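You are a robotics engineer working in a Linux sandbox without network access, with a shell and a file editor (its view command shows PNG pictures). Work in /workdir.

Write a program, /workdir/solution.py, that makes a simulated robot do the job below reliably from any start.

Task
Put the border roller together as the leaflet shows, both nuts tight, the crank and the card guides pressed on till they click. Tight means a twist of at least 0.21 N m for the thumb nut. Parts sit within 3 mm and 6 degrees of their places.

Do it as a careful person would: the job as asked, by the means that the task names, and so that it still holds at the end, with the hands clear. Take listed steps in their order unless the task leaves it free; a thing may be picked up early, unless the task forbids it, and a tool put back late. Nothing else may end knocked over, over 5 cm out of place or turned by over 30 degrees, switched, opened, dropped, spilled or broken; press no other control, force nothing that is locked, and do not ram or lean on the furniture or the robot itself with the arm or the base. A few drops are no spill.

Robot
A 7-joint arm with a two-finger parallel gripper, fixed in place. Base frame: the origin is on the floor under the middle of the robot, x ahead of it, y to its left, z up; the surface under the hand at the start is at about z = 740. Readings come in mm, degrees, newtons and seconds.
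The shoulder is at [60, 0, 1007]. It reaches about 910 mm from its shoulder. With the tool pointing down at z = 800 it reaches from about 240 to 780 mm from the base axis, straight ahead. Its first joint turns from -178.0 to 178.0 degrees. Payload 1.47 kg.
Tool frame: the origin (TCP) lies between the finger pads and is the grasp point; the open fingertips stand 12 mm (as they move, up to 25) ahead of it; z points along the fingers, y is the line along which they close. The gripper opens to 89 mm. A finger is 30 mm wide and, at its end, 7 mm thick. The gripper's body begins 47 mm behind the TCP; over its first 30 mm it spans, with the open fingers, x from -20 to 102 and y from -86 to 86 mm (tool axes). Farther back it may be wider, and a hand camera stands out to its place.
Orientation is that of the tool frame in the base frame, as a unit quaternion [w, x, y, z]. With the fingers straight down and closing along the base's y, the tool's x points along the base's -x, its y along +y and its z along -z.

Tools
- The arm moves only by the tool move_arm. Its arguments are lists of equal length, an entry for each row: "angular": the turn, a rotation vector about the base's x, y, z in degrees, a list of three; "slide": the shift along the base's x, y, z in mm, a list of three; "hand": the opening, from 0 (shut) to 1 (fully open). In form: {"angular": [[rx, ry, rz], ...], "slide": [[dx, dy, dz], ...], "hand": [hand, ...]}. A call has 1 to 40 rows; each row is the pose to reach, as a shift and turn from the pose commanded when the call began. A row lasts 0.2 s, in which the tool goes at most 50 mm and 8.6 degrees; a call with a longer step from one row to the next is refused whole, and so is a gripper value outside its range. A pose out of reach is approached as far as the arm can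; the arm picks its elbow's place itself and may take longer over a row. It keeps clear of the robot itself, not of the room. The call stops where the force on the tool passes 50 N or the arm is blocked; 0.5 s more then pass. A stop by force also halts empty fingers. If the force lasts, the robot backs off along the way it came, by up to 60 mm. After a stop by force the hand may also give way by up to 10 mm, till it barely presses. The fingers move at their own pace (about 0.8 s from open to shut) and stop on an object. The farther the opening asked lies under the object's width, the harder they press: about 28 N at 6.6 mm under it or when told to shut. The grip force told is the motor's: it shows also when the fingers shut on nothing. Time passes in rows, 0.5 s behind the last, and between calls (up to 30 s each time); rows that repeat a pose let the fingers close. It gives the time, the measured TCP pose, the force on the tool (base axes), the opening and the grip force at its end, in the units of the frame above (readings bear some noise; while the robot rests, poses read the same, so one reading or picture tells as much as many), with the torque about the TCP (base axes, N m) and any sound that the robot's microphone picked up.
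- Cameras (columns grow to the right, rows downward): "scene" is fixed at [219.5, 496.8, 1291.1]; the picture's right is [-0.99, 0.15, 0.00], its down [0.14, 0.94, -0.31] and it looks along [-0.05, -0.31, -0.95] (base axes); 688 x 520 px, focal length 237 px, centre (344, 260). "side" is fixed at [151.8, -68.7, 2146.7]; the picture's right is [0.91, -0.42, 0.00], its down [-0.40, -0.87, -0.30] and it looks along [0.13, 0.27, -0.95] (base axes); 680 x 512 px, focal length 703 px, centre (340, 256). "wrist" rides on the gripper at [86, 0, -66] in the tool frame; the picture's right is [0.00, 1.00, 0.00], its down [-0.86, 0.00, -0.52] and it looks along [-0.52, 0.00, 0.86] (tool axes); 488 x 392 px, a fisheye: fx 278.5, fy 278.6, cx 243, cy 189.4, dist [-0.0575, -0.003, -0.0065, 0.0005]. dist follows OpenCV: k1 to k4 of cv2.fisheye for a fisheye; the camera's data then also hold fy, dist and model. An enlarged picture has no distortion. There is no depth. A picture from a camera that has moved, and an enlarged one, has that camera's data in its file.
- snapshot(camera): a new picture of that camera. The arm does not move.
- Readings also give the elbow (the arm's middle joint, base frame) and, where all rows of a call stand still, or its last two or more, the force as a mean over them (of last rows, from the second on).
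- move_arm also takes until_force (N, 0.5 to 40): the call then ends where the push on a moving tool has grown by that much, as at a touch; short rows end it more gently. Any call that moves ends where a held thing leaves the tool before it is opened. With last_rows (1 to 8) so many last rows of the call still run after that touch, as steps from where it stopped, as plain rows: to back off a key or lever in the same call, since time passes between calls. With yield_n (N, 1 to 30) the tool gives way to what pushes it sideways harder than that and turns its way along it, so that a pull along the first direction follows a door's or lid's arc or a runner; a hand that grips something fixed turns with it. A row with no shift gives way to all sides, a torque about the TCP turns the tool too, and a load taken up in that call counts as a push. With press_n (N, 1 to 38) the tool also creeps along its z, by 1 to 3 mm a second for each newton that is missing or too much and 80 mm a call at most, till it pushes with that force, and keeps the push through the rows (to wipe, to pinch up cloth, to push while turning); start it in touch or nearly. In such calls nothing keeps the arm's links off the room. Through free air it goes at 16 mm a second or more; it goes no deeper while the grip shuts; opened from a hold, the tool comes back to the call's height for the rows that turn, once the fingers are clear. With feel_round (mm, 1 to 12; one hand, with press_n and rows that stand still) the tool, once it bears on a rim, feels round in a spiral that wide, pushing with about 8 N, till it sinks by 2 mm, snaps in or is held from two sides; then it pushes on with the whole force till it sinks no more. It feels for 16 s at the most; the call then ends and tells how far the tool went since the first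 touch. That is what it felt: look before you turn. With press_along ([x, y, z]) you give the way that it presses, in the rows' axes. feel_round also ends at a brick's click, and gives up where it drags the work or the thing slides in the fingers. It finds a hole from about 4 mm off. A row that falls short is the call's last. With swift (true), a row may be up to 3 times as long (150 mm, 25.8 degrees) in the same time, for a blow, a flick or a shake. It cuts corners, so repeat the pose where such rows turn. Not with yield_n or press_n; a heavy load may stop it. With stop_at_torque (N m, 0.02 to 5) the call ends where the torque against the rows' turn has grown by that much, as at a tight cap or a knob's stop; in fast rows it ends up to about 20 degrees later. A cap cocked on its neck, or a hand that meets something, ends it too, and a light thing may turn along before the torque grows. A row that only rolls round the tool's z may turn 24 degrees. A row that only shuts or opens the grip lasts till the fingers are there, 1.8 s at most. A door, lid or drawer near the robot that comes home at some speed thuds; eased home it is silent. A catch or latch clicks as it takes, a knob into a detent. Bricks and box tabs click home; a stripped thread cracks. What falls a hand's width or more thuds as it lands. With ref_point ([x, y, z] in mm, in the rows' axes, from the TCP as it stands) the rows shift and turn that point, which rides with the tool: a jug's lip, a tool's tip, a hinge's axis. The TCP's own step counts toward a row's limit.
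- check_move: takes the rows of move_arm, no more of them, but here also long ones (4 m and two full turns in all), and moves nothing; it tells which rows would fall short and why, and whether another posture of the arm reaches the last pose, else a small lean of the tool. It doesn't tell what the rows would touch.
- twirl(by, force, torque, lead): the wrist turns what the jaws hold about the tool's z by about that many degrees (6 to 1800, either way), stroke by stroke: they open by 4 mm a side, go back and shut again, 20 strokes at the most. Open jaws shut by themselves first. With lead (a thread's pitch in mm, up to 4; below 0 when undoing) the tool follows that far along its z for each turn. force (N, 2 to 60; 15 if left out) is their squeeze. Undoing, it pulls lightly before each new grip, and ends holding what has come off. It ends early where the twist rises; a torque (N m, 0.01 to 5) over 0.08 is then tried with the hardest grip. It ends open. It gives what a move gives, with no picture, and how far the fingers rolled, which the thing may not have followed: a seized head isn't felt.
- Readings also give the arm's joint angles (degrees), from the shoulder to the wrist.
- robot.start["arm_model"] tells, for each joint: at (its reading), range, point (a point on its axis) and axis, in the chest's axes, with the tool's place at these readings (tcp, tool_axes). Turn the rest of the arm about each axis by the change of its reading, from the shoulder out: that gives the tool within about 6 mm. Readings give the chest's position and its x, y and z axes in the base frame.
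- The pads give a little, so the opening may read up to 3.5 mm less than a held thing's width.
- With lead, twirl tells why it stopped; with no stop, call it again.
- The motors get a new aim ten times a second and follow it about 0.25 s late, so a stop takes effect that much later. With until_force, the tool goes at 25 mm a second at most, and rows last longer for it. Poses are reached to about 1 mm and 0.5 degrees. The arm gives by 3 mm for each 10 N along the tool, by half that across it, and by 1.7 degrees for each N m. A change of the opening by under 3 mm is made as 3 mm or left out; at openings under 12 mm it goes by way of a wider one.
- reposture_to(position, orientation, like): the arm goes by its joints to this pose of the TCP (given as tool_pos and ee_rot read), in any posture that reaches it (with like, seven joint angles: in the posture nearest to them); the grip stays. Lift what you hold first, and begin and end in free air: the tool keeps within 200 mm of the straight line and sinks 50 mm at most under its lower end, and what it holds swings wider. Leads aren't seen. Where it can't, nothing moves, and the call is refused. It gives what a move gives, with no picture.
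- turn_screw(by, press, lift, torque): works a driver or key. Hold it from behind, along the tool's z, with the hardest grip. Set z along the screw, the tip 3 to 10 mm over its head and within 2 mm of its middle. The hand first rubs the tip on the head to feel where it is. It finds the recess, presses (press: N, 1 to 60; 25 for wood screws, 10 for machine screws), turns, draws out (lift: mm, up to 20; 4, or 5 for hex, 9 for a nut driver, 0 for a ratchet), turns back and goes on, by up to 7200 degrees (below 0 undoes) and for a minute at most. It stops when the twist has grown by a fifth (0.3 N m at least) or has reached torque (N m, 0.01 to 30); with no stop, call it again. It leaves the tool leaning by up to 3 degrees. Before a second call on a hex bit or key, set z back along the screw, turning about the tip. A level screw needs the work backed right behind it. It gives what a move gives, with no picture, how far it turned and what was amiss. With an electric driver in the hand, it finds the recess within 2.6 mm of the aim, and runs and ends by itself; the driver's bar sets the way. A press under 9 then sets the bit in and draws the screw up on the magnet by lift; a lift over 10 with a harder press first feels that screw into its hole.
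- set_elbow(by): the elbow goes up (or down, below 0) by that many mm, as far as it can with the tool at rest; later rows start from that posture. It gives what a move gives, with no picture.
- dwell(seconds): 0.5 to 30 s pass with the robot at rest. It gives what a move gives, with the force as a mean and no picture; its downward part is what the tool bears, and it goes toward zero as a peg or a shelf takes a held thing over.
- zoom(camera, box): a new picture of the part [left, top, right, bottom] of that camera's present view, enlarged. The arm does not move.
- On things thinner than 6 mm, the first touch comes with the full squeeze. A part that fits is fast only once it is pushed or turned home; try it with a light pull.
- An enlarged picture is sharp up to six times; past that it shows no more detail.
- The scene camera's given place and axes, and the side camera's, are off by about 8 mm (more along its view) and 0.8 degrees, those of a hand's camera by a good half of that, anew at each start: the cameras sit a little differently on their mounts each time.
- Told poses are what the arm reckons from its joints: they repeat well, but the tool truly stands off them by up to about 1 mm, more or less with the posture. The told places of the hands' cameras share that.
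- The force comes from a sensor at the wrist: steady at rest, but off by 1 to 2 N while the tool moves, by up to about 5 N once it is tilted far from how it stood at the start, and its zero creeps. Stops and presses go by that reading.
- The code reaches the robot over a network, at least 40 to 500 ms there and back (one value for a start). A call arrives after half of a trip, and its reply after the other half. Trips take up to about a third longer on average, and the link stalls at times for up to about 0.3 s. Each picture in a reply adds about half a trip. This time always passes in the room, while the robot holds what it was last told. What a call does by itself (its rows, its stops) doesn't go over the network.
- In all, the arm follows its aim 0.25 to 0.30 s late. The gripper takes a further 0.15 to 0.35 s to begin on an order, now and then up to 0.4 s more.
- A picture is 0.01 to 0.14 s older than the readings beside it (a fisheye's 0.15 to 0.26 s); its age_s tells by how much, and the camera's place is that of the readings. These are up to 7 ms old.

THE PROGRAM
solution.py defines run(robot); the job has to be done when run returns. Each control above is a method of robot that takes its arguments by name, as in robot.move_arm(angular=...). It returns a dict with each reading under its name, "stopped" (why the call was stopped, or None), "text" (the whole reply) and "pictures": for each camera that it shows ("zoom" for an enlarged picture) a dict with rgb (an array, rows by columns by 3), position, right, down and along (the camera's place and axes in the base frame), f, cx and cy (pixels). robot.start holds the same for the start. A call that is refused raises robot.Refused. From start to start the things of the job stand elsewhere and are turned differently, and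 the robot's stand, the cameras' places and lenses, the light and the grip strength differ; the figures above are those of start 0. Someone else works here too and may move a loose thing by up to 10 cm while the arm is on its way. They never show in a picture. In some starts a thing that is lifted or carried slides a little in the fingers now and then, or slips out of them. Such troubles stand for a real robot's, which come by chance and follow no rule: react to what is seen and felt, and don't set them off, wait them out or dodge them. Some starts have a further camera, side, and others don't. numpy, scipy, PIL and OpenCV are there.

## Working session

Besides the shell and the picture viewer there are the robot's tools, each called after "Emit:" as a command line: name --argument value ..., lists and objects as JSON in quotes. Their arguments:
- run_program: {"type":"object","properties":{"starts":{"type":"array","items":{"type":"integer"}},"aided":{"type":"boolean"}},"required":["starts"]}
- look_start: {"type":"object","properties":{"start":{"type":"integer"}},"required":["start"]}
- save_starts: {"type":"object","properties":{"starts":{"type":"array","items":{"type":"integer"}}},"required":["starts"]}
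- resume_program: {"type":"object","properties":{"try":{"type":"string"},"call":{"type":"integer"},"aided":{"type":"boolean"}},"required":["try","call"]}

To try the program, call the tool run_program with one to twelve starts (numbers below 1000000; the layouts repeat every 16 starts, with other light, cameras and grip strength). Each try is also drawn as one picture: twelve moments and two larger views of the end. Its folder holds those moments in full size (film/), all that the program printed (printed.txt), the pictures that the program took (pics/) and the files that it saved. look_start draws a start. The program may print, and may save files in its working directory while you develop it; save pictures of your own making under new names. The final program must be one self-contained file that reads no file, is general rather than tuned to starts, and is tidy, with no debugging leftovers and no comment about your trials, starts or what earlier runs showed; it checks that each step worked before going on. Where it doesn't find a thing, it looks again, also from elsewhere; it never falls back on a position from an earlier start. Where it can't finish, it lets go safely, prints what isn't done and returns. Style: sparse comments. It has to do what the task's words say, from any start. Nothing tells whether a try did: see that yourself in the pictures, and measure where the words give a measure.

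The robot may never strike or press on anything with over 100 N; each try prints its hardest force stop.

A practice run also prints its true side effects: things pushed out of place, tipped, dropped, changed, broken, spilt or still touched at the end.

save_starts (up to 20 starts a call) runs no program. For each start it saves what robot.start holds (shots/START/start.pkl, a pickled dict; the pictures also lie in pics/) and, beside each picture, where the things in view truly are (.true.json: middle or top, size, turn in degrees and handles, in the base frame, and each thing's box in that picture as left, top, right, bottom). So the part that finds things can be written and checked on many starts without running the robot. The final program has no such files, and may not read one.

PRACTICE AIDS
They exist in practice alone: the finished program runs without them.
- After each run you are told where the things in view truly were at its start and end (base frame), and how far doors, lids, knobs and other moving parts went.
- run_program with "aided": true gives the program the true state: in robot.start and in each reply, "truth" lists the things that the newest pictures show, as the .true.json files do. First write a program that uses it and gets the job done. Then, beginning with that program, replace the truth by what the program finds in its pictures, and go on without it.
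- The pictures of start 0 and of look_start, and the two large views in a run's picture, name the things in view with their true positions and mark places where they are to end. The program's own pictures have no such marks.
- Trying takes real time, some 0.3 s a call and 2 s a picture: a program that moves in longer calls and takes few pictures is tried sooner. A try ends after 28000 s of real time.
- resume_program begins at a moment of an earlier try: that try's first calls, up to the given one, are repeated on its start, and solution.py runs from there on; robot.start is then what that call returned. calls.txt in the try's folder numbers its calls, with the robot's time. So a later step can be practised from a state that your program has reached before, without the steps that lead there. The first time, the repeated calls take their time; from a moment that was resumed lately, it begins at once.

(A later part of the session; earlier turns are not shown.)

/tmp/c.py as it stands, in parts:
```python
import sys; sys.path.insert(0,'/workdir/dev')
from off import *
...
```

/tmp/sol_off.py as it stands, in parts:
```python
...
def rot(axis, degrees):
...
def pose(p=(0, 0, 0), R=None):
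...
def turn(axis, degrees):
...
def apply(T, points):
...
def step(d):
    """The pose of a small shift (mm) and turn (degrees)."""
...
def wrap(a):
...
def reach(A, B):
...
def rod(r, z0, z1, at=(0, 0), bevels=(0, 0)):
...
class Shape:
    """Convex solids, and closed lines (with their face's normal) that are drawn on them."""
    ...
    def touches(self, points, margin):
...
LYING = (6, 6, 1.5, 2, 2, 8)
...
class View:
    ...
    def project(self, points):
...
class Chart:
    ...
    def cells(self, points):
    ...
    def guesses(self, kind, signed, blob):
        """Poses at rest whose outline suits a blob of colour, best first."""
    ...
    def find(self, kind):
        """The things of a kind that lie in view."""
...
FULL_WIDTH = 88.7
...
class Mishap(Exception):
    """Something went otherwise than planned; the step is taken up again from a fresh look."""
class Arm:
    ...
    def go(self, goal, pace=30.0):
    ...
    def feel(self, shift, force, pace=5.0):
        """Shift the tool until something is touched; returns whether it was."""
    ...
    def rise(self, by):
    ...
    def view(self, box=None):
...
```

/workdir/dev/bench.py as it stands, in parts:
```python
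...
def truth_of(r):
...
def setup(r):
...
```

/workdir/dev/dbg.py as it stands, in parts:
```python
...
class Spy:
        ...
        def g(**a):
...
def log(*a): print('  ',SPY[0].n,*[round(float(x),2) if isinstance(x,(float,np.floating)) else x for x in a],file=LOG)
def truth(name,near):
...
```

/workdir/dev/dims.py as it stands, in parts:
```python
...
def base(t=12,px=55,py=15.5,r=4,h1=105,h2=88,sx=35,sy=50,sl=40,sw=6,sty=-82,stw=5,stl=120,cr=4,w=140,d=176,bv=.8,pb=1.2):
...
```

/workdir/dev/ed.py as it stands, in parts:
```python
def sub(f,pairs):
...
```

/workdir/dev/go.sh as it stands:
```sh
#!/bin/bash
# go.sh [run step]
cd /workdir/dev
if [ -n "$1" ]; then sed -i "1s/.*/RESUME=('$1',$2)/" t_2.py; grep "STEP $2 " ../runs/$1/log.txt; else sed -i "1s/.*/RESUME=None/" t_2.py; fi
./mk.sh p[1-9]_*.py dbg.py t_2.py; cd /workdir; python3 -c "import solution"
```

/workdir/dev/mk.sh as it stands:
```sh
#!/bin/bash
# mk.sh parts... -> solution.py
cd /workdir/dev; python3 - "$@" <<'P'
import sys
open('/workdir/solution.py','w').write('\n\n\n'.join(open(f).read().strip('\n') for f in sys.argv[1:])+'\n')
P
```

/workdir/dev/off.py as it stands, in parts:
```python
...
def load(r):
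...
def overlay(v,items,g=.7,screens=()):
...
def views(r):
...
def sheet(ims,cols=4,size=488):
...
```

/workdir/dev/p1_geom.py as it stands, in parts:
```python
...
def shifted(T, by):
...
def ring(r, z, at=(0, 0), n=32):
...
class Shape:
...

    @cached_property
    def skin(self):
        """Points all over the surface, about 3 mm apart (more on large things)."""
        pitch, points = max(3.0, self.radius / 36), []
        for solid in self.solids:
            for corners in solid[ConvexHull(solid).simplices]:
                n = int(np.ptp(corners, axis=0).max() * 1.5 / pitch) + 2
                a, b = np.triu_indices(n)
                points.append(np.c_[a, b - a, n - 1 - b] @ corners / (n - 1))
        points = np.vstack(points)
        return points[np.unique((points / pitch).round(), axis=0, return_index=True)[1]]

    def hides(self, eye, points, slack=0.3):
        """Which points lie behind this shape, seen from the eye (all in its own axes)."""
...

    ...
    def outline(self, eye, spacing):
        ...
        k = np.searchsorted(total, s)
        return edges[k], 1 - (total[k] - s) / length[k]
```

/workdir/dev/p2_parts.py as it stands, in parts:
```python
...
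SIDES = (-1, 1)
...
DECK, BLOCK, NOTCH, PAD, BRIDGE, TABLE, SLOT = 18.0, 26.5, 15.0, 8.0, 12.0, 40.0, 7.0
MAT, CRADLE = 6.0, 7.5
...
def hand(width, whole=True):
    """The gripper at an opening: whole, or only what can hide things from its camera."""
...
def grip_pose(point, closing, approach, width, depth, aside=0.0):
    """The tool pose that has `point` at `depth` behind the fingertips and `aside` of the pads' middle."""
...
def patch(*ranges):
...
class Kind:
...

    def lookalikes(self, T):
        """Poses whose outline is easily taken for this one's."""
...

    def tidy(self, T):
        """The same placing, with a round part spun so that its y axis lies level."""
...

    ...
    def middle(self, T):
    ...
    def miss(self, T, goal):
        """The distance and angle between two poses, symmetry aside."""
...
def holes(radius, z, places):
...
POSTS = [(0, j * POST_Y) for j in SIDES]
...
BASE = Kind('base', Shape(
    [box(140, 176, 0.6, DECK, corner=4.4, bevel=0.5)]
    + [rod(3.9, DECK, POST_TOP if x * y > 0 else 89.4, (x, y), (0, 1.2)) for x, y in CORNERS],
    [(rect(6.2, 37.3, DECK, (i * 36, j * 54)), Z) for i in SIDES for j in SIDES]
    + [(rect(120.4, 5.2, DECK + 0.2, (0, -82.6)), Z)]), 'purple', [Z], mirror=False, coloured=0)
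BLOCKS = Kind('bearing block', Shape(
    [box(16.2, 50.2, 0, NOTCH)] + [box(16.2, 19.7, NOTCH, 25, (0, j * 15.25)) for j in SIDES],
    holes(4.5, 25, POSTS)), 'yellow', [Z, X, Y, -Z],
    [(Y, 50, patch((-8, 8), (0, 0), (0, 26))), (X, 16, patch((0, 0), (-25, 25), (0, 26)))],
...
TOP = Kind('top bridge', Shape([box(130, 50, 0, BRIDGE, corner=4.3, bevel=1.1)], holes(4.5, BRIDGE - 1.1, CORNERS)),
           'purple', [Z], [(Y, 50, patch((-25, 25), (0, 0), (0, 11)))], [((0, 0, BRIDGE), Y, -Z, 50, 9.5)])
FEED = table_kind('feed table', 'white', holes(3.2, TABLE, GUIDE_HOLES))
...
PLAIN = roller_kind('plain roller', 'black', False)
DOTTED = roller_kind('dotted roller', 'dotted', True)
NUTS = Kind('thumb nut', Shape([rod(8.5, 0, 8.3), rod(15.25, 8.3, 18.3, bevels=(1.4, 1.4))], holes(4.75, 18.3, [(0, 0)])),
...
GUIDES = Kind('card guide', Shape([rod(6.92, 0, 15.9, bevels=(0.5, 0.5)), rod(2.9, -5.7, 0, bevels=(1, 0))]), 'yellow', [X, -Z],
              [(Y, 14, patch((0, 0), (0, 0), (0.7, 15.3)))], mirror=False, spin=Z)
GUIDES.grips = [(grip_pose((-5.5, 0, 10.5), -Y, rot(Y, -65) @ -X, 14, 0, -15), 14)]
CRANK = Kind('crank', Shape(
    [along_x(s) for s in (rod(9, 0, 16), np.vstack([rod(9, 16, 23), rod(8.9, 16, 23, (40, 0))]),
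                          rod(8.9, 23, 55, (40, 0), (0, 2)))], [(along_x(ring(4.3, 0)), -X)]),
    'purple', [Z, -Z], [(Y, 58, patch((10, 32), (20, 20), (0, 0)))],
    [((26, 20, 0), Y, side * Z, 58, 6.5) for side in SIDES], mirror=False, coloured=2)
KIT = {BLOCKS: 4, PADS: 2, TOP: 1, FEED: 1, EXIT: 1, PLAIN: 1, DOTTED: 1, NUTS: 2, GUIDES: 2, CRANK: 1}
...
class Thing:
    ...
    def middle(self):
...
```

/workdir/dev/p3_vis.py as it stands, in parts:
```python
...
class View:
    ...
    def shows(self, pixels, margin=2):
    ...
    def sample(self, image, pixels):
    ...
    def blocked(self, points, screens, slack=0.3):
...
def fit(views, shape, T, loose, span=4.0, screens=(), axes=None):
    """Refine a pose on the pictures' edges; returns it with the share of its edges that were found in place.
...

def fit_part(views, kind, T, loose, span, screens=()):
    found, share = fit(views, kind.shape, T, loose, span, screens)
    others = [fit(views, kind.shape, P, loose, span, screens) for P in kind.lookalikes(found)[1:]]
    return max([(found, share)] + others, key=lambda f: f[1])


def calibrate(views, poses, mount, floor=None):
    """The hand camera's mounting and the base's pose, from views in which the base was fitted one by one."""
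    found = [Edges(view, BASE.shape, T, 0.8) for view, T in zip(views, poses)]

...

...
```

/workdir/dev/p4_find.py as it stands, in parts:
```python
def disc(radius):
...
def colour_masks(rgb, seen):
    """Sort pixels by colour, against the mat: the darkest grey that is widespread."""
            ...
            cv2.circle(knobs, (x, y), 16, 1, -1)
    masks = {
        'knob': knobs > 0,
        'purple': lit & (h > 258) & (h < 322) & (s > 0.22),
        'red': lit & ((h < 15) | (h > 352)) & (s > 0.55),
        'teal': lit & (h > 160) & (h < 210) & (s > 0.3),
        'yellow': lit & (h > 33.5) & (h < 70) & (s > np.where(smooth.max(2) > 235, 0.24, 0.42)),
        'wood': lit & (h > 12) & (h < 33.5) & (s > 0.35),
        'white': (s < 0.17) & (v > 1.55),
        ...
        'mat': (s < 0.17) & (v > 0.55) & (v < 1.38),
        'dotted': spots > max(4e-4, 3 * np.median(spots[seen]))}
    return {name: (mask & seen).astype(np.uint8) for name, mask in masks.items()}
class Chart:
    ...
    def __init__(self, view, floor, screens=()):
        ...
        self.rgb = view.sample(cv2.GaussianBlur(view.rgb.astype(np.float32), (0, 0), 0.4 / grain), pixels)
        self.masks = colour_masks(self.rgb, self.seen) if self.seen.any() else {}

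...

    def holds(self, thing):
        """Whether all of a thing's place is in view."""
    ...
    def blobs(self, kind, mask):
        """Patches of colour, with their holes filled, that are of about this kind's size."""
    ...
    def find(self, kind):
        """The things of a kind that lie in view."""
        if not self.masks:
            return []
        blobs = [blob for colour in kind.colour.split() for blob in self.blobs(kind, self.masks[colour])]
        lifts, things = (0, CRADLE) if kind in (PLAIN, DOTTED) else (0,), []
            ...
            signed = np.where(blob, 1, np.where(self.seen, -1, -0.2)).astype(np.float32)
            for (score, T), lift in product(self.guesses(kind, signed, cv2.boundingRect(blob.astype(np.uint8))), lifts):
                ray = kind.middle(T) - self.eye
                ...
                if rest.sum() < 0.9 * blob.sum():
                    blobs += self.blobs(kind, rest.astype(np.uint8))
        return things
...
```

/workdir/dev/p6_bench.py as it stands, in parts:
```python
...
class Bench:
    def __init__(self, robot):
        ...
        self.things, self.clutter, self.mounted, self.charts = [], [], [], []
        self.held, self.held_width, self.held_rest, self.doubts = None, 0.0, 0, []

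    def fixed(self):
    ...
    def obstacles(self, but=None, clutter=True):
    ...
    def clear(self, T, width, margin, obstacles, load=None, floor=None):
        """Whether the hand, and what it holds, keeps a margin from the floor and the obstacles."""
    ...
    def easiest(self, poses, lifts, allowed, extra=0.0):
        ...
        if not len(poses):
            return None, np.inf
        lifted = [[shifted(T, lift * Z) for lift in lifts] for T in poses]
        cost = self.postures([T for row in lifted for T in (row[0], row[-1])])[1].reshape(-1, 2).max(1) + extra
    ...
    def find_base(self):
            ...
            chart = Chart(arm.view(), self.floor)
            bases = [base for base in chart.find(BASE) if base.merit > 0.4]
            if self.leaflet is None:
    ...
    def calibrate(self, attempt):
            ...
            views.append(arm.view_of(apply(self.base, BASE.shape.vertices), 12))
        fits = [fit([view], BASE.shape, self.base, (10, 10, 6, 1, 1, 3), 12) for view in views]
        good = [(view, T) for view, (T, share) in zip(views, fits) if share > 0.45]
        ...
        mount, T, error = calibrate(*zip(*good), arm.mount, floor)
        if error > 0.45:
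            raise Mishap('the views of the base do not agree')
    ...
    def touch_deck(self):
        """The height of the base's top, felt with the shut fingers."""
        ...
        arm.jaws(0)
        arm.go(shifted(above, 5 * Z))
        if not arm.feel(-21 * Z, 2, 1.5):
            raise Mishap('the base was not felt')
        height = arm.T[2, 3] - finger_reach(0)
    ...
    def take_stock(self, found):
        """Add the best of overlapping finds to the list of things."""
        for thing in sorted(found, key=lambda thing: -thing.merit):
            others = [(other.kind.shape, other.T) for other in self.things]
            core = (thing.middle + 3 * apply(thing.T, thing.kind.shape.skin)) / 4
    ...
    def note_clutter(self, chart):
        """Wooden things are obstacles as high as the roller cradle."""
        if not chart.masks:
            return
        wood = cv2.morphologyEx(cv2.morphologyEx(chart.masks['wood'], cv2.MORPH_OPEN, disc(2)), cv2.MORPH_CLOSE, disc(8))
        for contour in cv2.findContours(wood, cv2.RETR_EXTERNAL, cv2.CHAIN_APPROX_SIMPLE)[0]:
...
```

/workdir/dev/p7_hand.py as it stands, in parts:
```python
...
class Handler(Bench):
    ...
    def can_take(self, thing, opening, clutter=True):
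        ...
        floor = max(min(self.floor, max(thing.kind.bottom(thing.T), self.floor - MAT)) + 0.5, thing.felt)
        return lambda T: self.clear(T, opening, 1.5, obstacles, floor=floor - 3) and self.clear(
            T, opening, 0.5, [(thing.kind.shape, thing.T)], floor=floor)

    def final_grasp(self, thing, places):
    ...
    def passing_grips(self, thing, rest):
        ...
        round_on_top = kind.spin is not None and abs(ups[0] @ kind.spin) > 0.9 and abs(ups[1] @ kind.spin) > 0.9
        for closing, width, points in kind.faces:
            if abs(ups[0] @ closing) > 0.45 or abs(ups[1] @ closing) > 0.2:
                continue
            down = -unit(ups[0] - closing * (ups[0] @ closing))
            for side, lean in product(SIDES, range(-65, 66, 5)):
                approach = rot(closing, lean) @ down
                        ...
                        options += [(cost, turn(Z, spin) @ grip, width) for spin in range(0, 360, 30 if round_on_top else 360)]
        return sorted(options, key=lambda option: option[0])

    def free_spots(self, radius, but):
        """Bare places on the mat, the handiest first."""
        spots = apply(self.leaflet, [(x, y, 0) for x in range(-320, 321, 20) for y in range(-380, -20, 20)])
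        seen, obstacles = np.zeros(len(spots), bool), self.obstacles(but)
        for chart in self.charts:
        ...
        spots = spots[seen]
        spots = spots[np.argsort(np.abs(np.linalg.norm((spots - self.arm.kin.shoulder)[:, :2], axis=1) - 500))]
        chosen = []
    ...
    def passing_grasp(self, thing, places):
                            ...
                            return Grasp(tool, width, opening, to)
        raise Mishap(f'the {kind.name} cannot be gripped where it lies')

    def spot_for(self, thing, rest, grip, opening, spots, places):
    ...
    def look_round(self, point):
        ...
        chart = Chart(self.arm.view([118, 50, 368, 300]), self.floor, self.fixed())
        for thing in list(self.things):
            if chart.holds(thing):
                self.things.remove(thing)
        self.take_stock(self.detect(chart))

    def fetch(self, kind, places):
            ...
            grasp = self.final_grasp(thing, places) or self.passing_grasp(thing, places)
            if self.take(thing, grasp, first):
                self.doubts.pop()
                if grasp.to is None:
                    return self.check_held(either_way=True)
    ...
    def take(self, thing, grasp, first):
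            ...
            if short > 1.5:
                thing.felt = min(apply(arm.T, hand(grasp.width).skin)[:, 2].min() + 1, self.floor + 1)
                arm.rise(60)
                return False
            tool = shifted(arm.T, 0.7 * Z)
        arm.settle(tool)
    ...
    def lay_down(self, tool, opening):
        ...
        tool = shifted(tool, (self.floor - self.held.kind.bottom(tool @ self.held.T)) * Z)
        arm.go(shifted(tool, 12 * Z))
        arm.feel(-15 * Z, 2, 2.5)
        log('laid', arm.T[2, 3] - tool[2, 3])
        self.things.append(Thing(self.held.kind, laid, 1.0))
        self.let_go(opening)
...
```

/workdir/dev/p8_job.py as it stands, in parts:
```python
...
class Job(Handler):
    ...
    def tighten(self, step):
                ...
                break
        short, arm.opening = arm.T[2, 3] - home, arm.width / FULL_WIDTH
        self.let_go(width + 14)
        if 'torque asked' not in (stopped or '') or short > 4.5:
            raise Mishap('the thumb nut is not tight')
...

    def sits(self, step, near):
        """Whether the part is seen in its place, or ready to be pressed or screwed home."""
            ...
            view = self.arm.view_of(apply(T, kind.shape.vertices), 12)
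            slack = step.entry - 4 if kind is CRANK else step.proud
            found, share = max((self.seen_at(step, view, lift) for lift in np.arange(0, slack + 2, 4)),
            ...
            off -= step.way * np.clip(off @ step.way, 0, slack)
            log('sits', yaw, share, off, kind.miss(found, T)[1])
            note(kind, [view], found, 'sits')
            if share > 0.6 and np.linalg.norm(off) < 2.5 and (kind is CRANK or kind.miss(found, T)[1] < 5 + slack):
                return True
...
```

```bash
cd /workdir/dev; cat > /tmp/x.py <<'E'
import sys; sys.path.insert(0,'/workdir/dev')
from ed import sub
sub('p1_geom.py',[
('''    def hides(self, eye, points, slack=0.3):''','''    @cached_property
    def seams(self):
        """For 16 stretches of each edge, whether two solids meet flush there, so that nothing shows."""
        def inside(p):
            return np.any([(p @ planes[:, :3].T + planes[:, 3]).max(-1) < 0 for planes in self.planes], axis=0)

        points = np.linspace(*self.vertices[self.ends.T], 33, axis=1)[:, 1::2]
        left, right = 0.3 * self.left[:, None], 0.3 * self.right[:, None]
        covered = inside(points + left - right) | inside(points - left + right)
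        return covered & ~inside(points + left + right) & ~self.drawn[:, None]

    def hides(self, eye, points, slack=0.3):'''),
('''        return edges[k], 1 - (total[k] - s) / length[k]''','''        edges, t = edges[k], 1 - (total[k] - s) / length[k]
        real = ~self.seams[edges, (t * 16).astype(int).clip(0, 15)]
        return edges[real], t[real]''')])
sub('p2_parts.py',[
("holes(4.5, 25, POSTS)), 'yellow'","holes(4.5, 25, POSTS), creased=True), 'yellow brass'"),
("5.2, DECK + 0.2, (0, -82.6)), Z)]), 'purple'","5.2, DECK + 0.2, (0, -82.6)), Z)]), 'purple lilac'"),
("           'purple', [Z], [(Y, 50","           'purple lilac', [Z], [(Y, 50"),
("    'purple', [Z, -Z]","    'purple lilac', [Z, -Z]"),
])
sub('p4_find.py',[
("""        'purple': lit & (h > 258) & (h < 322) & (s > 0.22),
""","""        'purple': lit & (h > 258) & (h < 322) & (s > 0.22),
        'lilac': lit & (h > 255) & (h < 335) & (s > np.where(v > 1.2, 0.07, 0.16)),
"""),
("""        'yellow': lit & (h > 33.5) & (h < 70) & (s > np.where(smooth.max(2) > 235, 0.24, 0.42)),
""","""        'yellow': yellow,
        'brass': cv2.morphologyEx(yellow.astype(np.uint8), cv2.MORPH_CLOSE, disc(6)) > 0,
"""),
("    masks = {\n","    yellow = lit & (h > 33.5) & (h < 70) & (s > np.where(smooth.max(2) > 235, 0.24, 0.42))\n    masks = {\n"),
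("'dotted': spots > max(4e-4, 3 * np.median(spots[seen]))}","'dotted': cv2.erode(spots, disc(3)) > max(4e-4, 3 * np.median(spots[seen]))}"),
(("        blobs = [blob for colour","            for (score, T), lift"),'''        lifts, things, blobs = (0, CRADLE) if kind in (PLAIN, DOTTED) else (0,), [], []
        for colour in kind.colour.split():
            blobs += [(blob, blob) for blob in self.blobs(kind, self.masks[colour])
                      if all((blob & other).sum() < 0.88 * (blob | other).sum() for other, _ in blobs)]
        while blobs:
            (blob, whole), fits = blobs.pop(), []
            signed = np.where(blob, 1, np.where(whole, 0.3, np.where(self.seen, -1, -0.2))).astype(np.float32)
'''),
("blobs += self.blobs(kind, rest.astype(np.uint8))","blobs += [(part, whole) for part in self.blobs(kind, rest.astype(np.uint8))]"),
])
sub('p6_bench.py',[
("key=lambda thing: -thing.merit):\n            others","key=lambda thing: -thing.merit * thing.kind.shape.radius ** 0.3):\n            others"),
(("        fits = [fit([view], BASE.shape, self.base, (10","        if error > 0.45"),'''        fits = [search([view], BASE.shape, self.base, (10, 10, 6, 1, 1, 3), 12) for view in views]
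        good = [(view, T) for view, (T, share) in zip(views, fits) if share > 0.55]
        if len(good) < 4:
            raise Mishap('the base was not seen well')
        mount, T, error = calibrate(*zip(*good), arm.mount)
        log('cal', [round(f[1], 2) for f in fits], mount, T[:3, 3], error)
        if error > 0.45:
            raise Mishap('the views of the base do not agree')
        self.base = T
        floor = self.touch_deck() - DECK
        mount, T, error = calibrate(*zip(*good), mount, floor)
'''),
("""        arm.go(shifted(above, 5 * Z))
        if not arm.feel(-21 * Z, 2, 1.5):
""","""        arm.go(shifted(above, 25 * Z))
        if not arm.feel(-50 * Z, 2, 1.5):
"""),
("if base.merit > 0.4]","if base.merit > 0.35]"),
])
sub('p3_vis.py',[
("def fit_part(",'''def search(views, shape, T, loose, span, screens=()):
    """Like fit, from several places round the pose until one suits well."""
    best = (T, 0.0)
    for shift in [0 * Z, *ring(span, 0, n=6)]:
        best = max(best, fit(views, shape, shifted(T, shift), loose, span, screens), key=lambda f: f[1])
        if best[1] > 0.78:
            break
    return best


def fit_part(''')])
E
python3 /tmp/x.py; rm -f /tmp/m.png;  OMP_NUM_THREADS=1 python3 bench.py 014_start0 018_start{1..5}; python3 /tmp/c.py | grep -E "^(4|7|11) "
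```

```text
start0 15s |bea 81 70 74 59|pre 82 79|top 69|fee 70|exi 97|pla 54|dot 33|thu 65 67|car 80 78|cra F82
start1 14s |bea 61 46 62 61|pre 50 61|top 83|fee 45|exi 57|pla 51|dot -- F51|thu 39 50|car 74 74|cra F76
start2 13s |bea 64 42r3 80r3 59|pre 71 62|top 89|fee 57|exi 98|pla 56|dot 29|thu 76 60|car 76 79|cra F76
start3 16s |bea 63 74 51 80|pre 76 73|top 96|fee 84|exi 46|pla 55|dot 52|thu 87 76|car 79 75|cra F81
start4 13s |bea 72 67 56 78|pre 79 66|top 96|fee 66|exi 97|pla 76|dot 56|thu 95 74|car 81 83|cra F71
start5 14s |bea 75 53 53 67|pre 80 70|top 71|fee 61|exi 35|pla 68|dot -- F50|thu 36 75|car 85 89|cra F81
4 [(0.66, array([ 5.07,  6.14, -0.89,  0.39, -0.44,  0.67]))]
7 [(0.38, array([ 4.48,  8.47, -0.78, -0.27, -0.59,  0.95]))]
11 [(0.44, array([   5.09,    4.37,   -0.39,    0.88,    0.61, -179.58]))]
4 [(0.73, array([ 2.65,  6.6 , -0.65,  0.65,  0.05, -0.26])), (0.73, array([ 2.66,  6.62, -0.6 ,  0.71,  0.05, -0.26]))]
7 [(0.88, array([ 3.06,  3.52,  1.46,  0.65, -0.04, -0.29]))]
4 [(0.62, array([ -1.98,  -1.47,   0.65,   0.03,  -0.81, 179.61])), (0.29, array([ 1.43,  0.7 , -0.32, -0.1 ,  0.06,  3.02]))]
7 [(0.57, array([ 1.  , -3.05, -0.5 ,  0.38,  0.01, -0.51]))]
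```

```bash
cd /workdir/dev; cat > /tmp/d.py <<'E'
import sys; sys.path.insert(0,'/workdir/dev')
from bench import *
ims=[]
for r in ['014_start0']+['018_start%d'%i for i in range(1,6)]:
    b,st=setup(r); tr=[x for x in truth_of(r) if x['name']=='dotted roller'][0]
    for c in b.charts:
        for th in c.find(DOTTED):
            if np.linalg.norm(th.middle-tr['centre'])<40:
                blob=[bl for bl in c.blobs(DOTTED,c.masks['dotted'])]
                q=c.cells(th.middle).astype(int); blob=[bl for bl in blob if bl[q[1],q[0]]][0]
                signed=np.where(blob,1,np.where(c.seen,-1,-.2)).astype(np.float32)
                print(r,round(th.merit,2),[round(g[0],2) for g in c.guesses(DOTTED,signed,cv2.boundingRect(blob.astype(np.uint8)))],fit([c.view],DOTTED.shape,th.T,LYING,1)[1],th.middle-tr['centre'])
                im=overlay(c.view,[(DOTTED.shape,th.T)]); p=c.view.project(th.middle).astype(int); h=110
                ims.append(np.pad(im,((h,h),(h,h),(0,0)))[p[1]:p[1]+2*h,p[0]:p[0]+2*h])
sheet(ims[:10],5,300)
E
rm -f /tmp/m.png; python3 /tmp/d.py
```

```text
014_start0 0.33 [0.66, 0.66] 0.48484848484848486 [-2.85 -2.23  0.25]
014_start0 0.31 [0.79, 0.78] 0.3557692307692308 [ 1.08  5.43 -7.11]
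018_start1 0.51 [0.71, 0.71] 0.7047619047619048 [-11.1   11.35   1.11]
018_start1 0.43 [0.77, 0.77] 0.6037735849056604 [-0.03  1.08 -6.4 ]
018_start2 0.29 [0.73, 0.73] 0.3942307692307692 [-1.34 -0.81  0.67]
018_start2 0.27 [0.81, 0.8] 0.38181818181818183 [ 6.31 -0.17  1.41]
018_start3 0.52 [0.73, 0.72] 0.7238095238095238 [ 1.11 -0.1   0.5 ]
018_start3 0.28 [0.75, 0.74] 0.37037037037037035 [3.03 3.23 0.75]
018_start4 0.53 [0.68, 0.68] 0.7777777777777778 [-10.92  12.76   0.5 ]
018_start4 0.56 [0.77, 0.76] 0.7281553398058253 [ 3.17  2.09 -0.16]
018_start5 0.29 [0.7, 0.7] 0.4380952380952381 [-1.83 -1.03  0.14]
018_start5 0.5 [0.8, 0.79] 0.5882352941176471 [ 7.97  0.07 -7.75]
```

View /tmp/m.png

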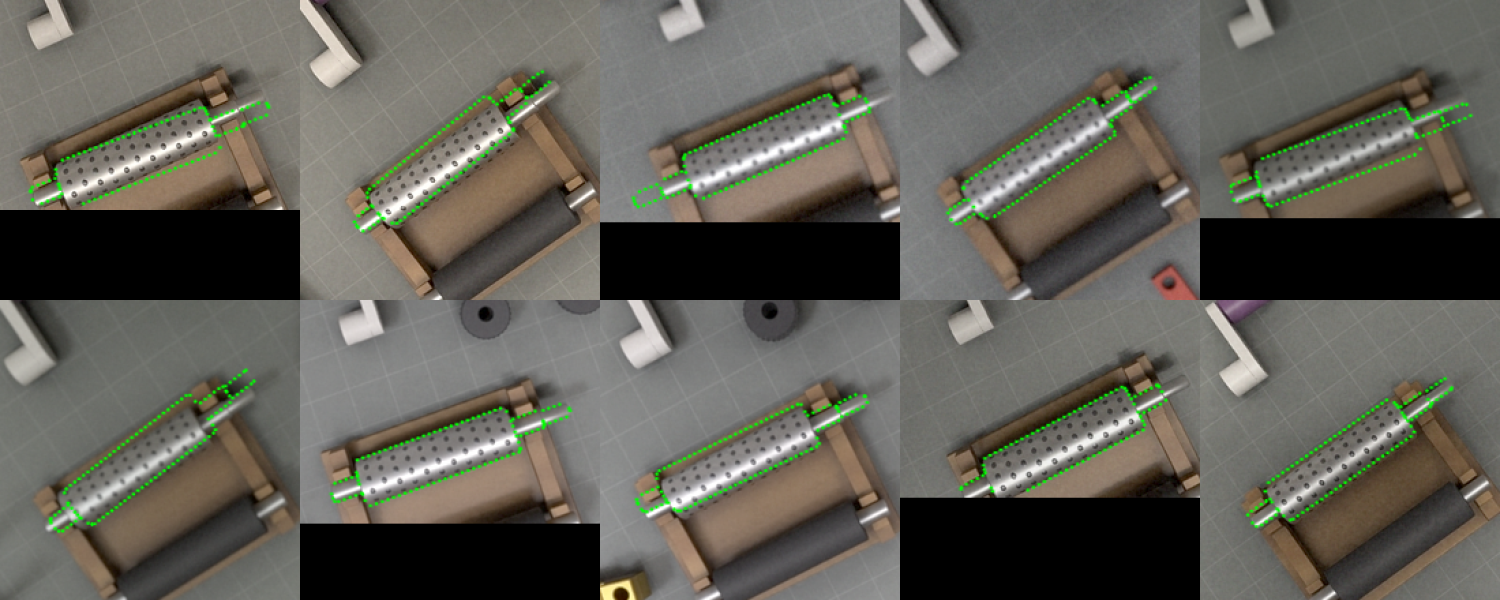

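```bash
cd /workdir/runs; for s in 2 3 4 5; do grep -A9 -E "STEP (2|9) " 018_start$s/log.txt | grep -E "examine|take|held|STEP" | cut -c1-150; done
```

```text
STEP 2 plain roller 97 26
   102 examine plain roller [0.87, 0.89] (0, 8.418225469947518e-05) [545.31 156.07 765.25]
   107 take True lean 0 0.76 [  1.08   0.34   1.33 -20.12   0.01  -0.04] [544.3  156.58 766.58]
   117 held [ 0.03 -0.05  0.2   0.    0.03 -0.03] 0.96 [-0.01 -0.06  0.29  0.   -0.06 -0.04]
STEP 3 feed table 124 28
STEP 9 dotted roller 438 64
   442 examine dotted roller [0.36, 0.71] (0, 4.366783040766235e-05) [579.99 205.11 767.05]
   445 take True lean 0 0.81 [   0.15   -0.11   -0.41   -0.      3.05 -179.84] [592.15 193.45 766.64]
   451 examine dotted roller [0.67, 0.6] (0, 6.037091348628668e-06) [592.61 193.3  766.56]
   454 take True lean 0 0.68 [-0.12 -0.08  0.11  1.72 -0.   -0.25] [592.44 193.3  766.67]
   461 held [ 0.03  0.01 -0.07 -0.    0.06 -0.  ] 0.88 [ 0.12  0.02 -0.21 -0.    0.21  0.01]
   468 held [ 0.22 -0.11 -0.06  0.    0.17 -0.09] 0.89 [ 0.36 -0.07 -0.29 -0.    0.51 -0.06]
STEP 2 plain roller 96 28
   103 examine plain roller [0.85, 0.93] (0, 3.683120532974505e-05) [534.96 164.97 766.08]
   108 take True lean 0 0.59 [ 0.9  -0.66  0.24 -0.39 -0.    0.04] [534.82 166.08 766.32]
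   121 held [-0.39 -0.71  0.   -0.   -0.01 -0.37] 0.98 [-0.43 -0.71  0.05 -0.   -0.04 -0.37]
STEP 3 feed table 129 30
STEP 9 dotted roller 389 58
   392 examine dotted roller [0.46, 0.76] (0, 2.3951356298121474e-05) [584.74 200.17 766.73]
   395 take True lean 0 0.76 [-0.13  0.18 -0.41 -2.33 -0.    0.07] [584.79 200.39 766.32]
   399 held [ 0.03  0.04 -0.03  0.   -0.01 -0.08] 0.82 [ 0.03  0.03 -0.04  0.   -0.   -0.08]
   404 held [ 0.22 -0.03 -0.03 -0.    0.21 -0.07] 0.91 [ 0.53  0.01 -0.58  0.    0.77 -0.04]
STEP 2 plain roller 94 26
   97 examine plain roller [0.91, 0.91] (0, 1.4688877218970437e-05) [652.52 115.88 766.21]
   102 take True lean 0 0.75 [ 0.93  0.35  0.2   1.36 -0.   -0.03] [651.62 116.33 766.41]
   111 held [ 0.05  0.01  0.07 -0.    0.07  0.13] 0.91 [0.06 0.01 0.05 0.   0.1  0.13]
STEP 3 feed table 117 29
STEP 9 dotted roller 560 90
   564 examine dotted roller [0.55, 0.72] (0, 6.57017514070842e-05) [701.77 150.67 766.81]
   567 take True lean 0 0.77 [-0.29 -0.09 -0.36  0.39  0.    0.03] [701.51 150.82 766.45]
   571 held [ 0.02 -0.03  0.04  0.    0.03  0.04] 0.81 [ 0.05 -0.03  0.    0.    0.07  0.03]
   576 held [ 0.11 -0.15 -0.13  0.    0.12  0.1 ] 0.91 [ 0.25 -0.13 -0.43  0.    0.44  0.13]
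STEP 2 plain roller 95 26
   98 examine plain roller [0.91, 0.91] (0, 7.022255802136434e-05) [619.95  95.2  764.87]
   103 take True lean 0 0.92 [ 0.69  0.05  1.02 -0.81 -0.   -0.01] [619.42  95.65 765.89]
   112 held [-0.1  -0.15 -0.06  0.   -0.21  0.05] 0.92 [-0.18 -0.15  0.07  0.01 -0.37  0.04]
STEP 3 feed table 119 29
STEP 9 dotted roller 402 66
   406 examine dotted roller [0.56, 0.65] (0, 1.8070981951380476e-05) [667.75 131.64 766.26]
   411 take True lean 0 0.7 [-0.27  0.07  0.18 -0.43 -0.   -0.01] [667.61 131.88 766.44]
   415 held [-0.03  0.01  0.07 -0.   -0.01 -0.01] 0.86 [-0.24  0.03  0.48 -0.   -0.35 -0.04]
   420 held [ 0.13 -0.21 -0.05 -0.    0.19  0.21] 0.89 [ 0.3  -0.21 -0.46 -0.    0.71  0.2 ]
```

```bash
cd /workdir/runs; grep -A22 -E "STEP (5|6) " 018_start1/log.txt | cut -c1-190 | head -50; python3 -c "
import pickle
t=pickle.load(open('../dev/truth.pkl','rb'))
for x in t[1]:
    if x['name'] in ('card guide','roller base'): print(x)"
```

```text
STEP 5 card guide 203 39
   208 examine card guide [1.0, 1.0] (0, 3.52019892386405e-06) [368.43 466.41 753.14]
   208 MISHAP the card guide cannot be gripped where it lies 13 ['mount', 'fetch', 'passing_grasp']
   212 base 0.74 [-0.02  0.04  0.05 -0.    0.   -0.07]
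   215 sits 140 0.16 [ 0.49 -0.51  2.45] 0.72
   218 sits 230 0.11 [ 0.3  -0.16  1.88] 0.04
   222 sits 40 0.19 [-0.41  0.51  2.54] 0.02
   229 examine card guide [0.99, 1.0] (0, 4.7536104815230715e-06) [368.   466.67 753.14]
   229 MISHAP the card guide cannot be gripped where it lies 13 ['mount', 'fetch', 'passing_grasp']
   233 base 0.73 [ 0.03 -0.04 -0.    0.    0.    0.03]
   236 sits 140 0.16 [ 0.45 -0.46  2.42] 0.75
   239 sits 230 0.09 [ 0.29 -0.15  1.9 ] 0.02
   243 sits 40 0.19 [-0.29  0.73  2.47] 0.16
   250 examine card guide [1.0, 1.0] (0, 2.650826247094554e-05) [611.3  306.77 753.14]
   256 take False lean 0 1.0 [ 0.01 -0.44  0.7  -0.42  0.01  0.  ] [612.1  306.77 753.15]
   264 gripped 13.6 [-0.25 -1.    0.68 -0.09 -0.34 -0.21]
   271 held [-0.2  -0.04 -0.08 -0.   -0.01 -0.  ] 0.98 [-0.24 -0.03 -0.06 -0.   -0.16  0.  ]
   273 STOP move_arm stopped in row 3: the force on the tool passed its limit at 50 N (the readings are from after the stop); the commanded pose is now the measured one [230.6, 476.4, 798.1]
   273 MISHAP the arm was stopped (stopped in row 3: the force on the tool passed its limit at 50 N (the readings are from after the stop); the commanded pose is now the measured one) 16 ['m
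   279 base 0.83 [ 0.02  0.02  0.02 -0.   -0.   -0.01]
   283 held [ 0.27 -0.3   0.02  0.   -0.01  0.01] 0.9 [ 1.63 -0.38 -0.72 -0.   -2.29  0.04]
   285 MISHAP the arm does not get there 16 ['recover', 'put_aside', 'lay_down', 'go']
   292 base 0.85 [ 0.07 -0.07  0.02 -0.    0.   -0.02]
{'name': 'roller base', 'centre': [376.0, 348.0, 798.0], 'size': [140.0, 176.0, 105.0], 'yaw': -45.0, 'tilt': 0, 'foot_top_z': [746.0, 851.0], 'box': [296, 234, 360, 296]}
{'name': 'card guide', 'centre': [611.0, 306.0, 753.0], 'size': [14.0, 14.0, 22.0], 'yaw': 123.0, 'tilt': 90, 'foot_top_z': [746.0, 760.0]}
{'name': 'card guide', 'centre': [367.0, 467.0, 753.0], 'size': [14.0, 14.0, 22.0], 'yaw': -69.0, 'tilt': 90, 'foot_top_z': [746.0, 760.0], 'box': [295, 298, 303, 305]}
```

```bash
cd /workdir/dev; cat > /tmp/x.py <<'E'
import sys; sys.path.insert(0,'/workdir/dev')
from ed import sub
sub('p2_parts.py',[
(("    def lookalikes(self, T):","    def tidy("),'''    def lookalikes(self):
        """Sets of moves that lead to poses whose outline is easily taken for the true one's."""
        if self.spin is None or not self.spin[0]:
            return []
        return [[pose(shift * Y, rot(Z, yaw)) for shift, yaw in product((0, -3, 3), (0, -4, 4))],
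                [pose(shift * X, rot(Z, yaw)) for yaw in (0, 180)[:3 - len(self.twins)] for shift in (0, -7, 7)]]

'''),
("[(Y, 14, patch((0, 0), (0, 0), (0.7, 15.3)))], mirror","[(Y, 14, patch((0, 0), (0, 0), (0.7, 15.3))), (Z, 22, patch((-3, 3), (-3, 3), (5.1, 5.1)))],\n              mirror"),
])
sub('p3_vis.py',[
(("    found, share = fit(views, kind.shape, T, loose, span, screens)\n    others","\n\ndef calibrate"),'''    best = fit(views, kind.shape, T, loose, span, screens)
    for moves in kind.lookalikes():
        others = [fit(views, kind.shape, kind.tidy(best[0]) @ move, loose, span, screens) for move in moves[1:]]
        best = max([best] + others, key=lambda f: f[1])
    return best


def colour_share(view, kind, T, screens):
    """How much of a part's place shows its colour."""
    points = apply(T, kind.coloured.skin)
    pixels = view.project(points)
    pixels = pixels[view.shows(pixels) & ~view.blocked(points, [*screens, (kind.shape, T)])]
    if len(pixels) < 8:
        return 0.0
    rgb = view.sample(cv2.GaussianBlur(view.rgb.astype(np.float32), (0, 0), 1.5), pixels[None])
    h, s, v = cv2.cvtColor(rgb, cv2.COLOR_RGB2HSV)[0].T
    hue = dict(red=0, yellow=48, teal=182, purple=290).get(kind.colour.split()[0])
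    if hue is None:
        return float(np.mean(s * v < 0.22 * v + 8))
    return float(np.mean((np.abs(wrap(h - hue)) < (24 if hue < 90 else 42)) & (s > (0.25 if hue < 90 else 0.08))))
'''),
])
sub('p6_bench.py',[
("self.held_rest, self.doubts = None, 0.0, 0, []","self.held_rest = None, 0.0, 0\n        self.doubts, self.barred = [], []"),
])
sub('p7_hand.py',[
('''        return lambda T: self.clear(T, opening, 1.5, obstacles, floor=floor - 3) and self.clear(
            T, opening, 0.5, [(thing.kind.shape, thing.T)], floor=floor)
''','''        barred = [T for T, width in self.barred if width < opening + 1]

        def fits(T):
            return (not any(reach(T, B) < 6 and abs(T[:, 1] @ B[:, 1]) > 0.9 and T[:, 2] @ B[:, 2] > 0.98 for B in barred)
                    and self.clear(T, opening, 1.5, obstacles, floor=floor - 3)
                    and self.clear(T, opening, 0.5, [(thing.kind.shape, thing.T)], floor=floor))

        return fits
'''),
("        for closing, width, points in kind.faces:\n","        for rank, (closing, width, points) in enumerate(kind.faces):\n"),
(("            for side, lean in product(SIDES, range(-65","        return sorted(options, key=lambda option: option[0])\n\n    def free"),'''            for side, lean, zone in product(SIDES, range(-65, 66, 5), (range(-6, 7, 2), (-14, -12), (12, 14))):
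                approach = rot(closing, lean) @ down
                R = np.column_stack([np.cross(side * closing, approach), side * closing, approach])
                tilts = np.degrees(np.arctan2(ups @ R[:, 0], -ups @ approach))
                if tilts.min() < -33 or tilts.max() > 66:
                    continue
                depth, aside = np.array(list(product(range(-2, 13), zone))).T
                tips = points.mean(0) + depth[:, None] * approach - aside[:, None] * R[:, 0]
                local = (points - tips[:, None]) @ R
                worth = np.mean((np.abs(local[..., 0]) < 14.5) & (local[..., 2] < -0.5), axis=1) - np.abs(aside) / 200
                worth *= (tips @ ups.T - 15 * np.abs(ups @ R[:, 0]) - floors).min(1) > 1.2
                k = len(worth) - 1 - worth[::-1].argmax()
                grip = grip_pose(points.mean(0), side * closing, approach, width, depth[k], aside[k])
                if worth[k] > 0.2 and not kind.shape.touches(apply(grip, hand(width + 2).skin), 0):
                    cost = np.abs(tilts).sum() / 25 + max(0, -tilts.min() - 20) / 8 + 3 * max(0, 0.7 - worth[k])
                    cost += abs(aside[k]) / 20 + 2 * rank * (kind is GUIDES)
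                    options += [(cost, turn(Z, spin) @ grip, width) for spin in range(0, 360, 30 if round_on_top else 360)]
'''),
(("        seen, obstacles = np.zeros(len(spots)","        spots = spots[np.argsort"),'''        bare, obstacles = np.zeros(len(spots), bool), self.obstacles(but)
        for chart in self.charts:
            bare = np.where(chart.room('seen', spots) > radius, chart.room('mat', spots) > radius, bare)
        spots = spots[bare]
'''),
("        raise Mishap(f'the {kind.name} cannot be gripped where it lies')\n","        return None\n"),
('''        for thing in list(self.things):
            if chart.holds(thing):
                self.things.remove(thing)
        self.take_stock(self.detect(chart))
''','''        self.charts.append(chart)
        self.things = [thing for thing in self.things if not chart.holds(thing)]
        self.take_stock(self.detect(chart))
'''),
('''            if self.take(thing, grasp, first):
                self.doubts.pop()
''','''            if grasp is None:
                log('no grasp')
                self.doubts += [(kind, thing.middle)] * 3
            elif self.take(thing, grasp, first):
                self.doubts.pop()
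                self.barred.clear()
'''),
('''                thing.felt = min(apply(arm.T, hand(grasp.width).skin)[:, 2].min() + 1, self.floor + 1)
                arm.rise(60)
                return False
''','''                tips = apply(arm.T, hand(grasp.width).skin)[:, 2].min()
                arm.rise(60)
                if tips < self.floor + 1.5:
                    thing.felt = tips + 1
                else:
                    self.barred.append((tool, grasp.opening))
                    self.look_round(thing.middle)
                return False
'''),
('''        arm.go(shifted(tool, 12 * Z))
        arm.feel(-15 * Z, 2, 2.5)
        log('laid', arm.T[2, 3] - tool[2, 3])
''','''        if not arm.feel((tool[2, 3] + 10 - arm.T[2, 3]) * Z, 5):
            arm.feel(-13 * Z, 2, 2.5)
        log('laid', arm.T[2, 3] - tool[2, 3])
        if arm.T[2, 3] > tool[2, 3] + 5:
            self.clutter.append((Shape([rod(25, 0, 20)]), pose([*self.held.kind.middle(laid)[:2], self.floor])))
            raise Mishap('the place for laying the part down is taken')
'''),
])
sub('p4_find.py',[
("    def holds(self, thing):",'''    def room(self, colour, points):
        """How far a colour reaches round each of these points."""
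        mask = cv2.morphologyEx(self.masks[colour], cv2.MORPH_CLOSE, disc(2))
        room = cv2.distanceTransform(np.pad(mask, 1), cv2.DIST_L2, 3)
        cells = (self.cells(points).round().astype(int) + 1).clip(0, np.array(room.shape[::-1]) - 1)
        return room[cells[:, 1], cells[:, 0]]

    def holds(self, thing):'''),
("        'knob': knobs > 0,\n","        'seen': seen,\n        'knob': knobs > 0,\n"),
("colour_masks(self.rgb, self.seen) if self.seen.any() else {}","colour_masks(self.rgb, self.seen)"),
("        if not self.masks:\n            return []\n",""),
])
sub('p6_bench.py',[("        if not chart.masks:\n            return\n","")])
sub('p4_find.py',[("3 * np.median(spots[seen]))","3 * np.median(np.r_[spots[seen], 0]))")])
sub('p8_job.py',[
("        short, arm.opening = arm.T[2, 3] - home, arm.width / FULL_WIDTH\n","        arm.opening = arm.width / FULL_WIDTH\n"),
("        if 'torque asked' not in (stopped or '') or short > 4.5:","        if 'torque asked' not in (stopped or '') or not self.sits(step, near=True, home=True):"),
("    def sits(self, step, near):","    def sits(self, step, near, home=False):"),
("slack = step.entry - 4 if kind is CRANK else step.proud","slack = 0 if home else step.entry - 4 if kind is CRANK else step.proud"),
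("""            log('sits', yaw, share, off, kind.miss(found, T)[1])
""","""            colour = colour_share(view, kind, found, self.fixed())
            log('sits', yaw, share, colour, off, kind.miss(found, T)[1])
"""),
("if share > 0.6 and np.linalg.norm(off) < 2.5 and (kind is CRANK or kind.miss(found, T)[1] < 5 + slack):",
 "if share > 0.6 and colour > 0.5 and np.linalg.norm(off) < 2.5 and (\n                    kind is CRANK or kind.miss(found, T)[1] < 5 + slack):"),
])
E
python3 /tmp/x.py; cat > /tmp/s.py <<'E'
import sys; sys.path.insert(0,'/workdir/dev')
from off import *
K={k.name:k for k in KIT}
for r in ['018_start%d'%i for i in range(1,6)]:
    V,ex=views(r); out=[]
    for name,ns,T,tag in pickle.load(open(f'/workdir/runs/{r}/notes.pkl','rb')):
        if tag=='sits':
            v=V[ns[0]]; log=[l for l in open(f'/workdir/runs/{r}/log.txt') if l.split()[:2]==[str(ns[0]),'sits']][0].split()
            st=max(int(l.split()[1]) for l in open(f'/workdir/runs/{r}/log.txt') if l.startswith('STEP') and int(l.split()[-2])<ns[0])
            scr=[(BASE.shape,ex[0])]+[(s.kind.shape,ex[0]@s.place) for s in STEPS[:st]]
            if float(log[3])>0.4: out.append('%s %s/%.2f'%(name[:4],log[3],colour_share(v,K[name],T,scr)))
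    print(r,' '.join(out))
E
python3 /tmp/s.py; OMP_NUM_THREADS=1 python3 bench.py 014_start0 018_start{1..5}
```

```text
018_start1 bear 0.97/0.37 bear 0.98/0.83 plai 0.91/0.92 feed 0.99/1.00 exit 0.98/0.94
018_start2 bear 0.97/0.86 bear 0.98/0.82 plai 0.86/0.95 feed 0.99/1.00 exit 0.99/1.00 card 1.0/1.00 card 1.0/1.00 bear 0.96/0.84 bear 0.97/0.58 dott 0.84/0.92 pres 0.92/0.91 pres 0.93/0.88 top  0.94/0.86
018_start3 bear 0.99/0.78 bear 0.98/0.84 plai 0.98/0.94 feed 1.0/1.00 exit 1.0/0.99 card 1.0/1.00 card 1.0/0.97 bear 0.99/0.97 bear 0.93/0.94 dott 0.86/0.94 pres 0.93/0.92 pres 0.92/0.91 top  0.93/0.92
018_start4 bear 0.99/0.76 bear 0.99/0.36 plai 0.94/0.93 feed 0.97/1.00 exit 1.0/0.98 card 1.0/1.00 card 1.0/1.00 bear 0.99/0.97 bear 0.98/0.97 dott 0.79/0.95 pres 0.52/0.01 pres 0.77/0.05 pres 0.95/0.94 top  0.43/0.14 top  0.93/0.91 thum 0.99/1.00 thum 1.0/1.00 thum 0.99/1.00 thum 0.99/1.00 thum 1.0/1.00 thum 1.0/1.00 thum 1.0/1.00
018_start5 bear 0.99/0.80 bear 0.98/0.36 plai 0.96/0.92 feed 0.91/1.00 exit 0.99/0.98 card 1.0/1.00 card 1.0/1.00 bear 0.99/0.97 bear 0.97/0.70 dott 0.79/0.91 pres 0.97/0.91 pres 0.85/0.87 top  0.92/0.83 thum 1.0/1.00 thum 1.0/1.00 thum 0.99/1.00 thum 0.99/1.00
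start0 15s |bea 81 70 74 59|pre 82 79|top 69|fee 70|exi 97|pla 54|dot -- F49|thu 65 67|car 80 78|cra F82
start1 15s |bea 61 46 62 61|pre 50 61|top 83|fee 45|exi 57|pla 51|dot -- F51|thu 39 50|car 74 74|cra F76
start2 14s |bea 64 42r3 80r3 59|pre 71 62|top 89|fee 57|exi 98|pla 56|dot 56|thu 76 60|car 76 79|cra F76
start3 16s |bea 63 74 51 80|pre 76 73|top 96|fee 84|exi 46|pla 55|dot 52|thu 87 76|car 79 75|cra F81
start4 14s |bea 72 67 56 78|pre 79 66|top 96|fee 66|exi 97|pla 76|dot 56|thu 95 74|car 81 83|cra F71
start5 15s |bea 75 53 53 67|pre 80 70|top 71|fee 61|exi 35|pla 68|dot 53|thu 36 75|car 85 89|cra F81
```

```bash
cd /workdir/dev; sed -i 's/colour > 0.5 and/colour > 0.24 and/' p8_job.py; ./go.sh
```

```text
(no output)
```

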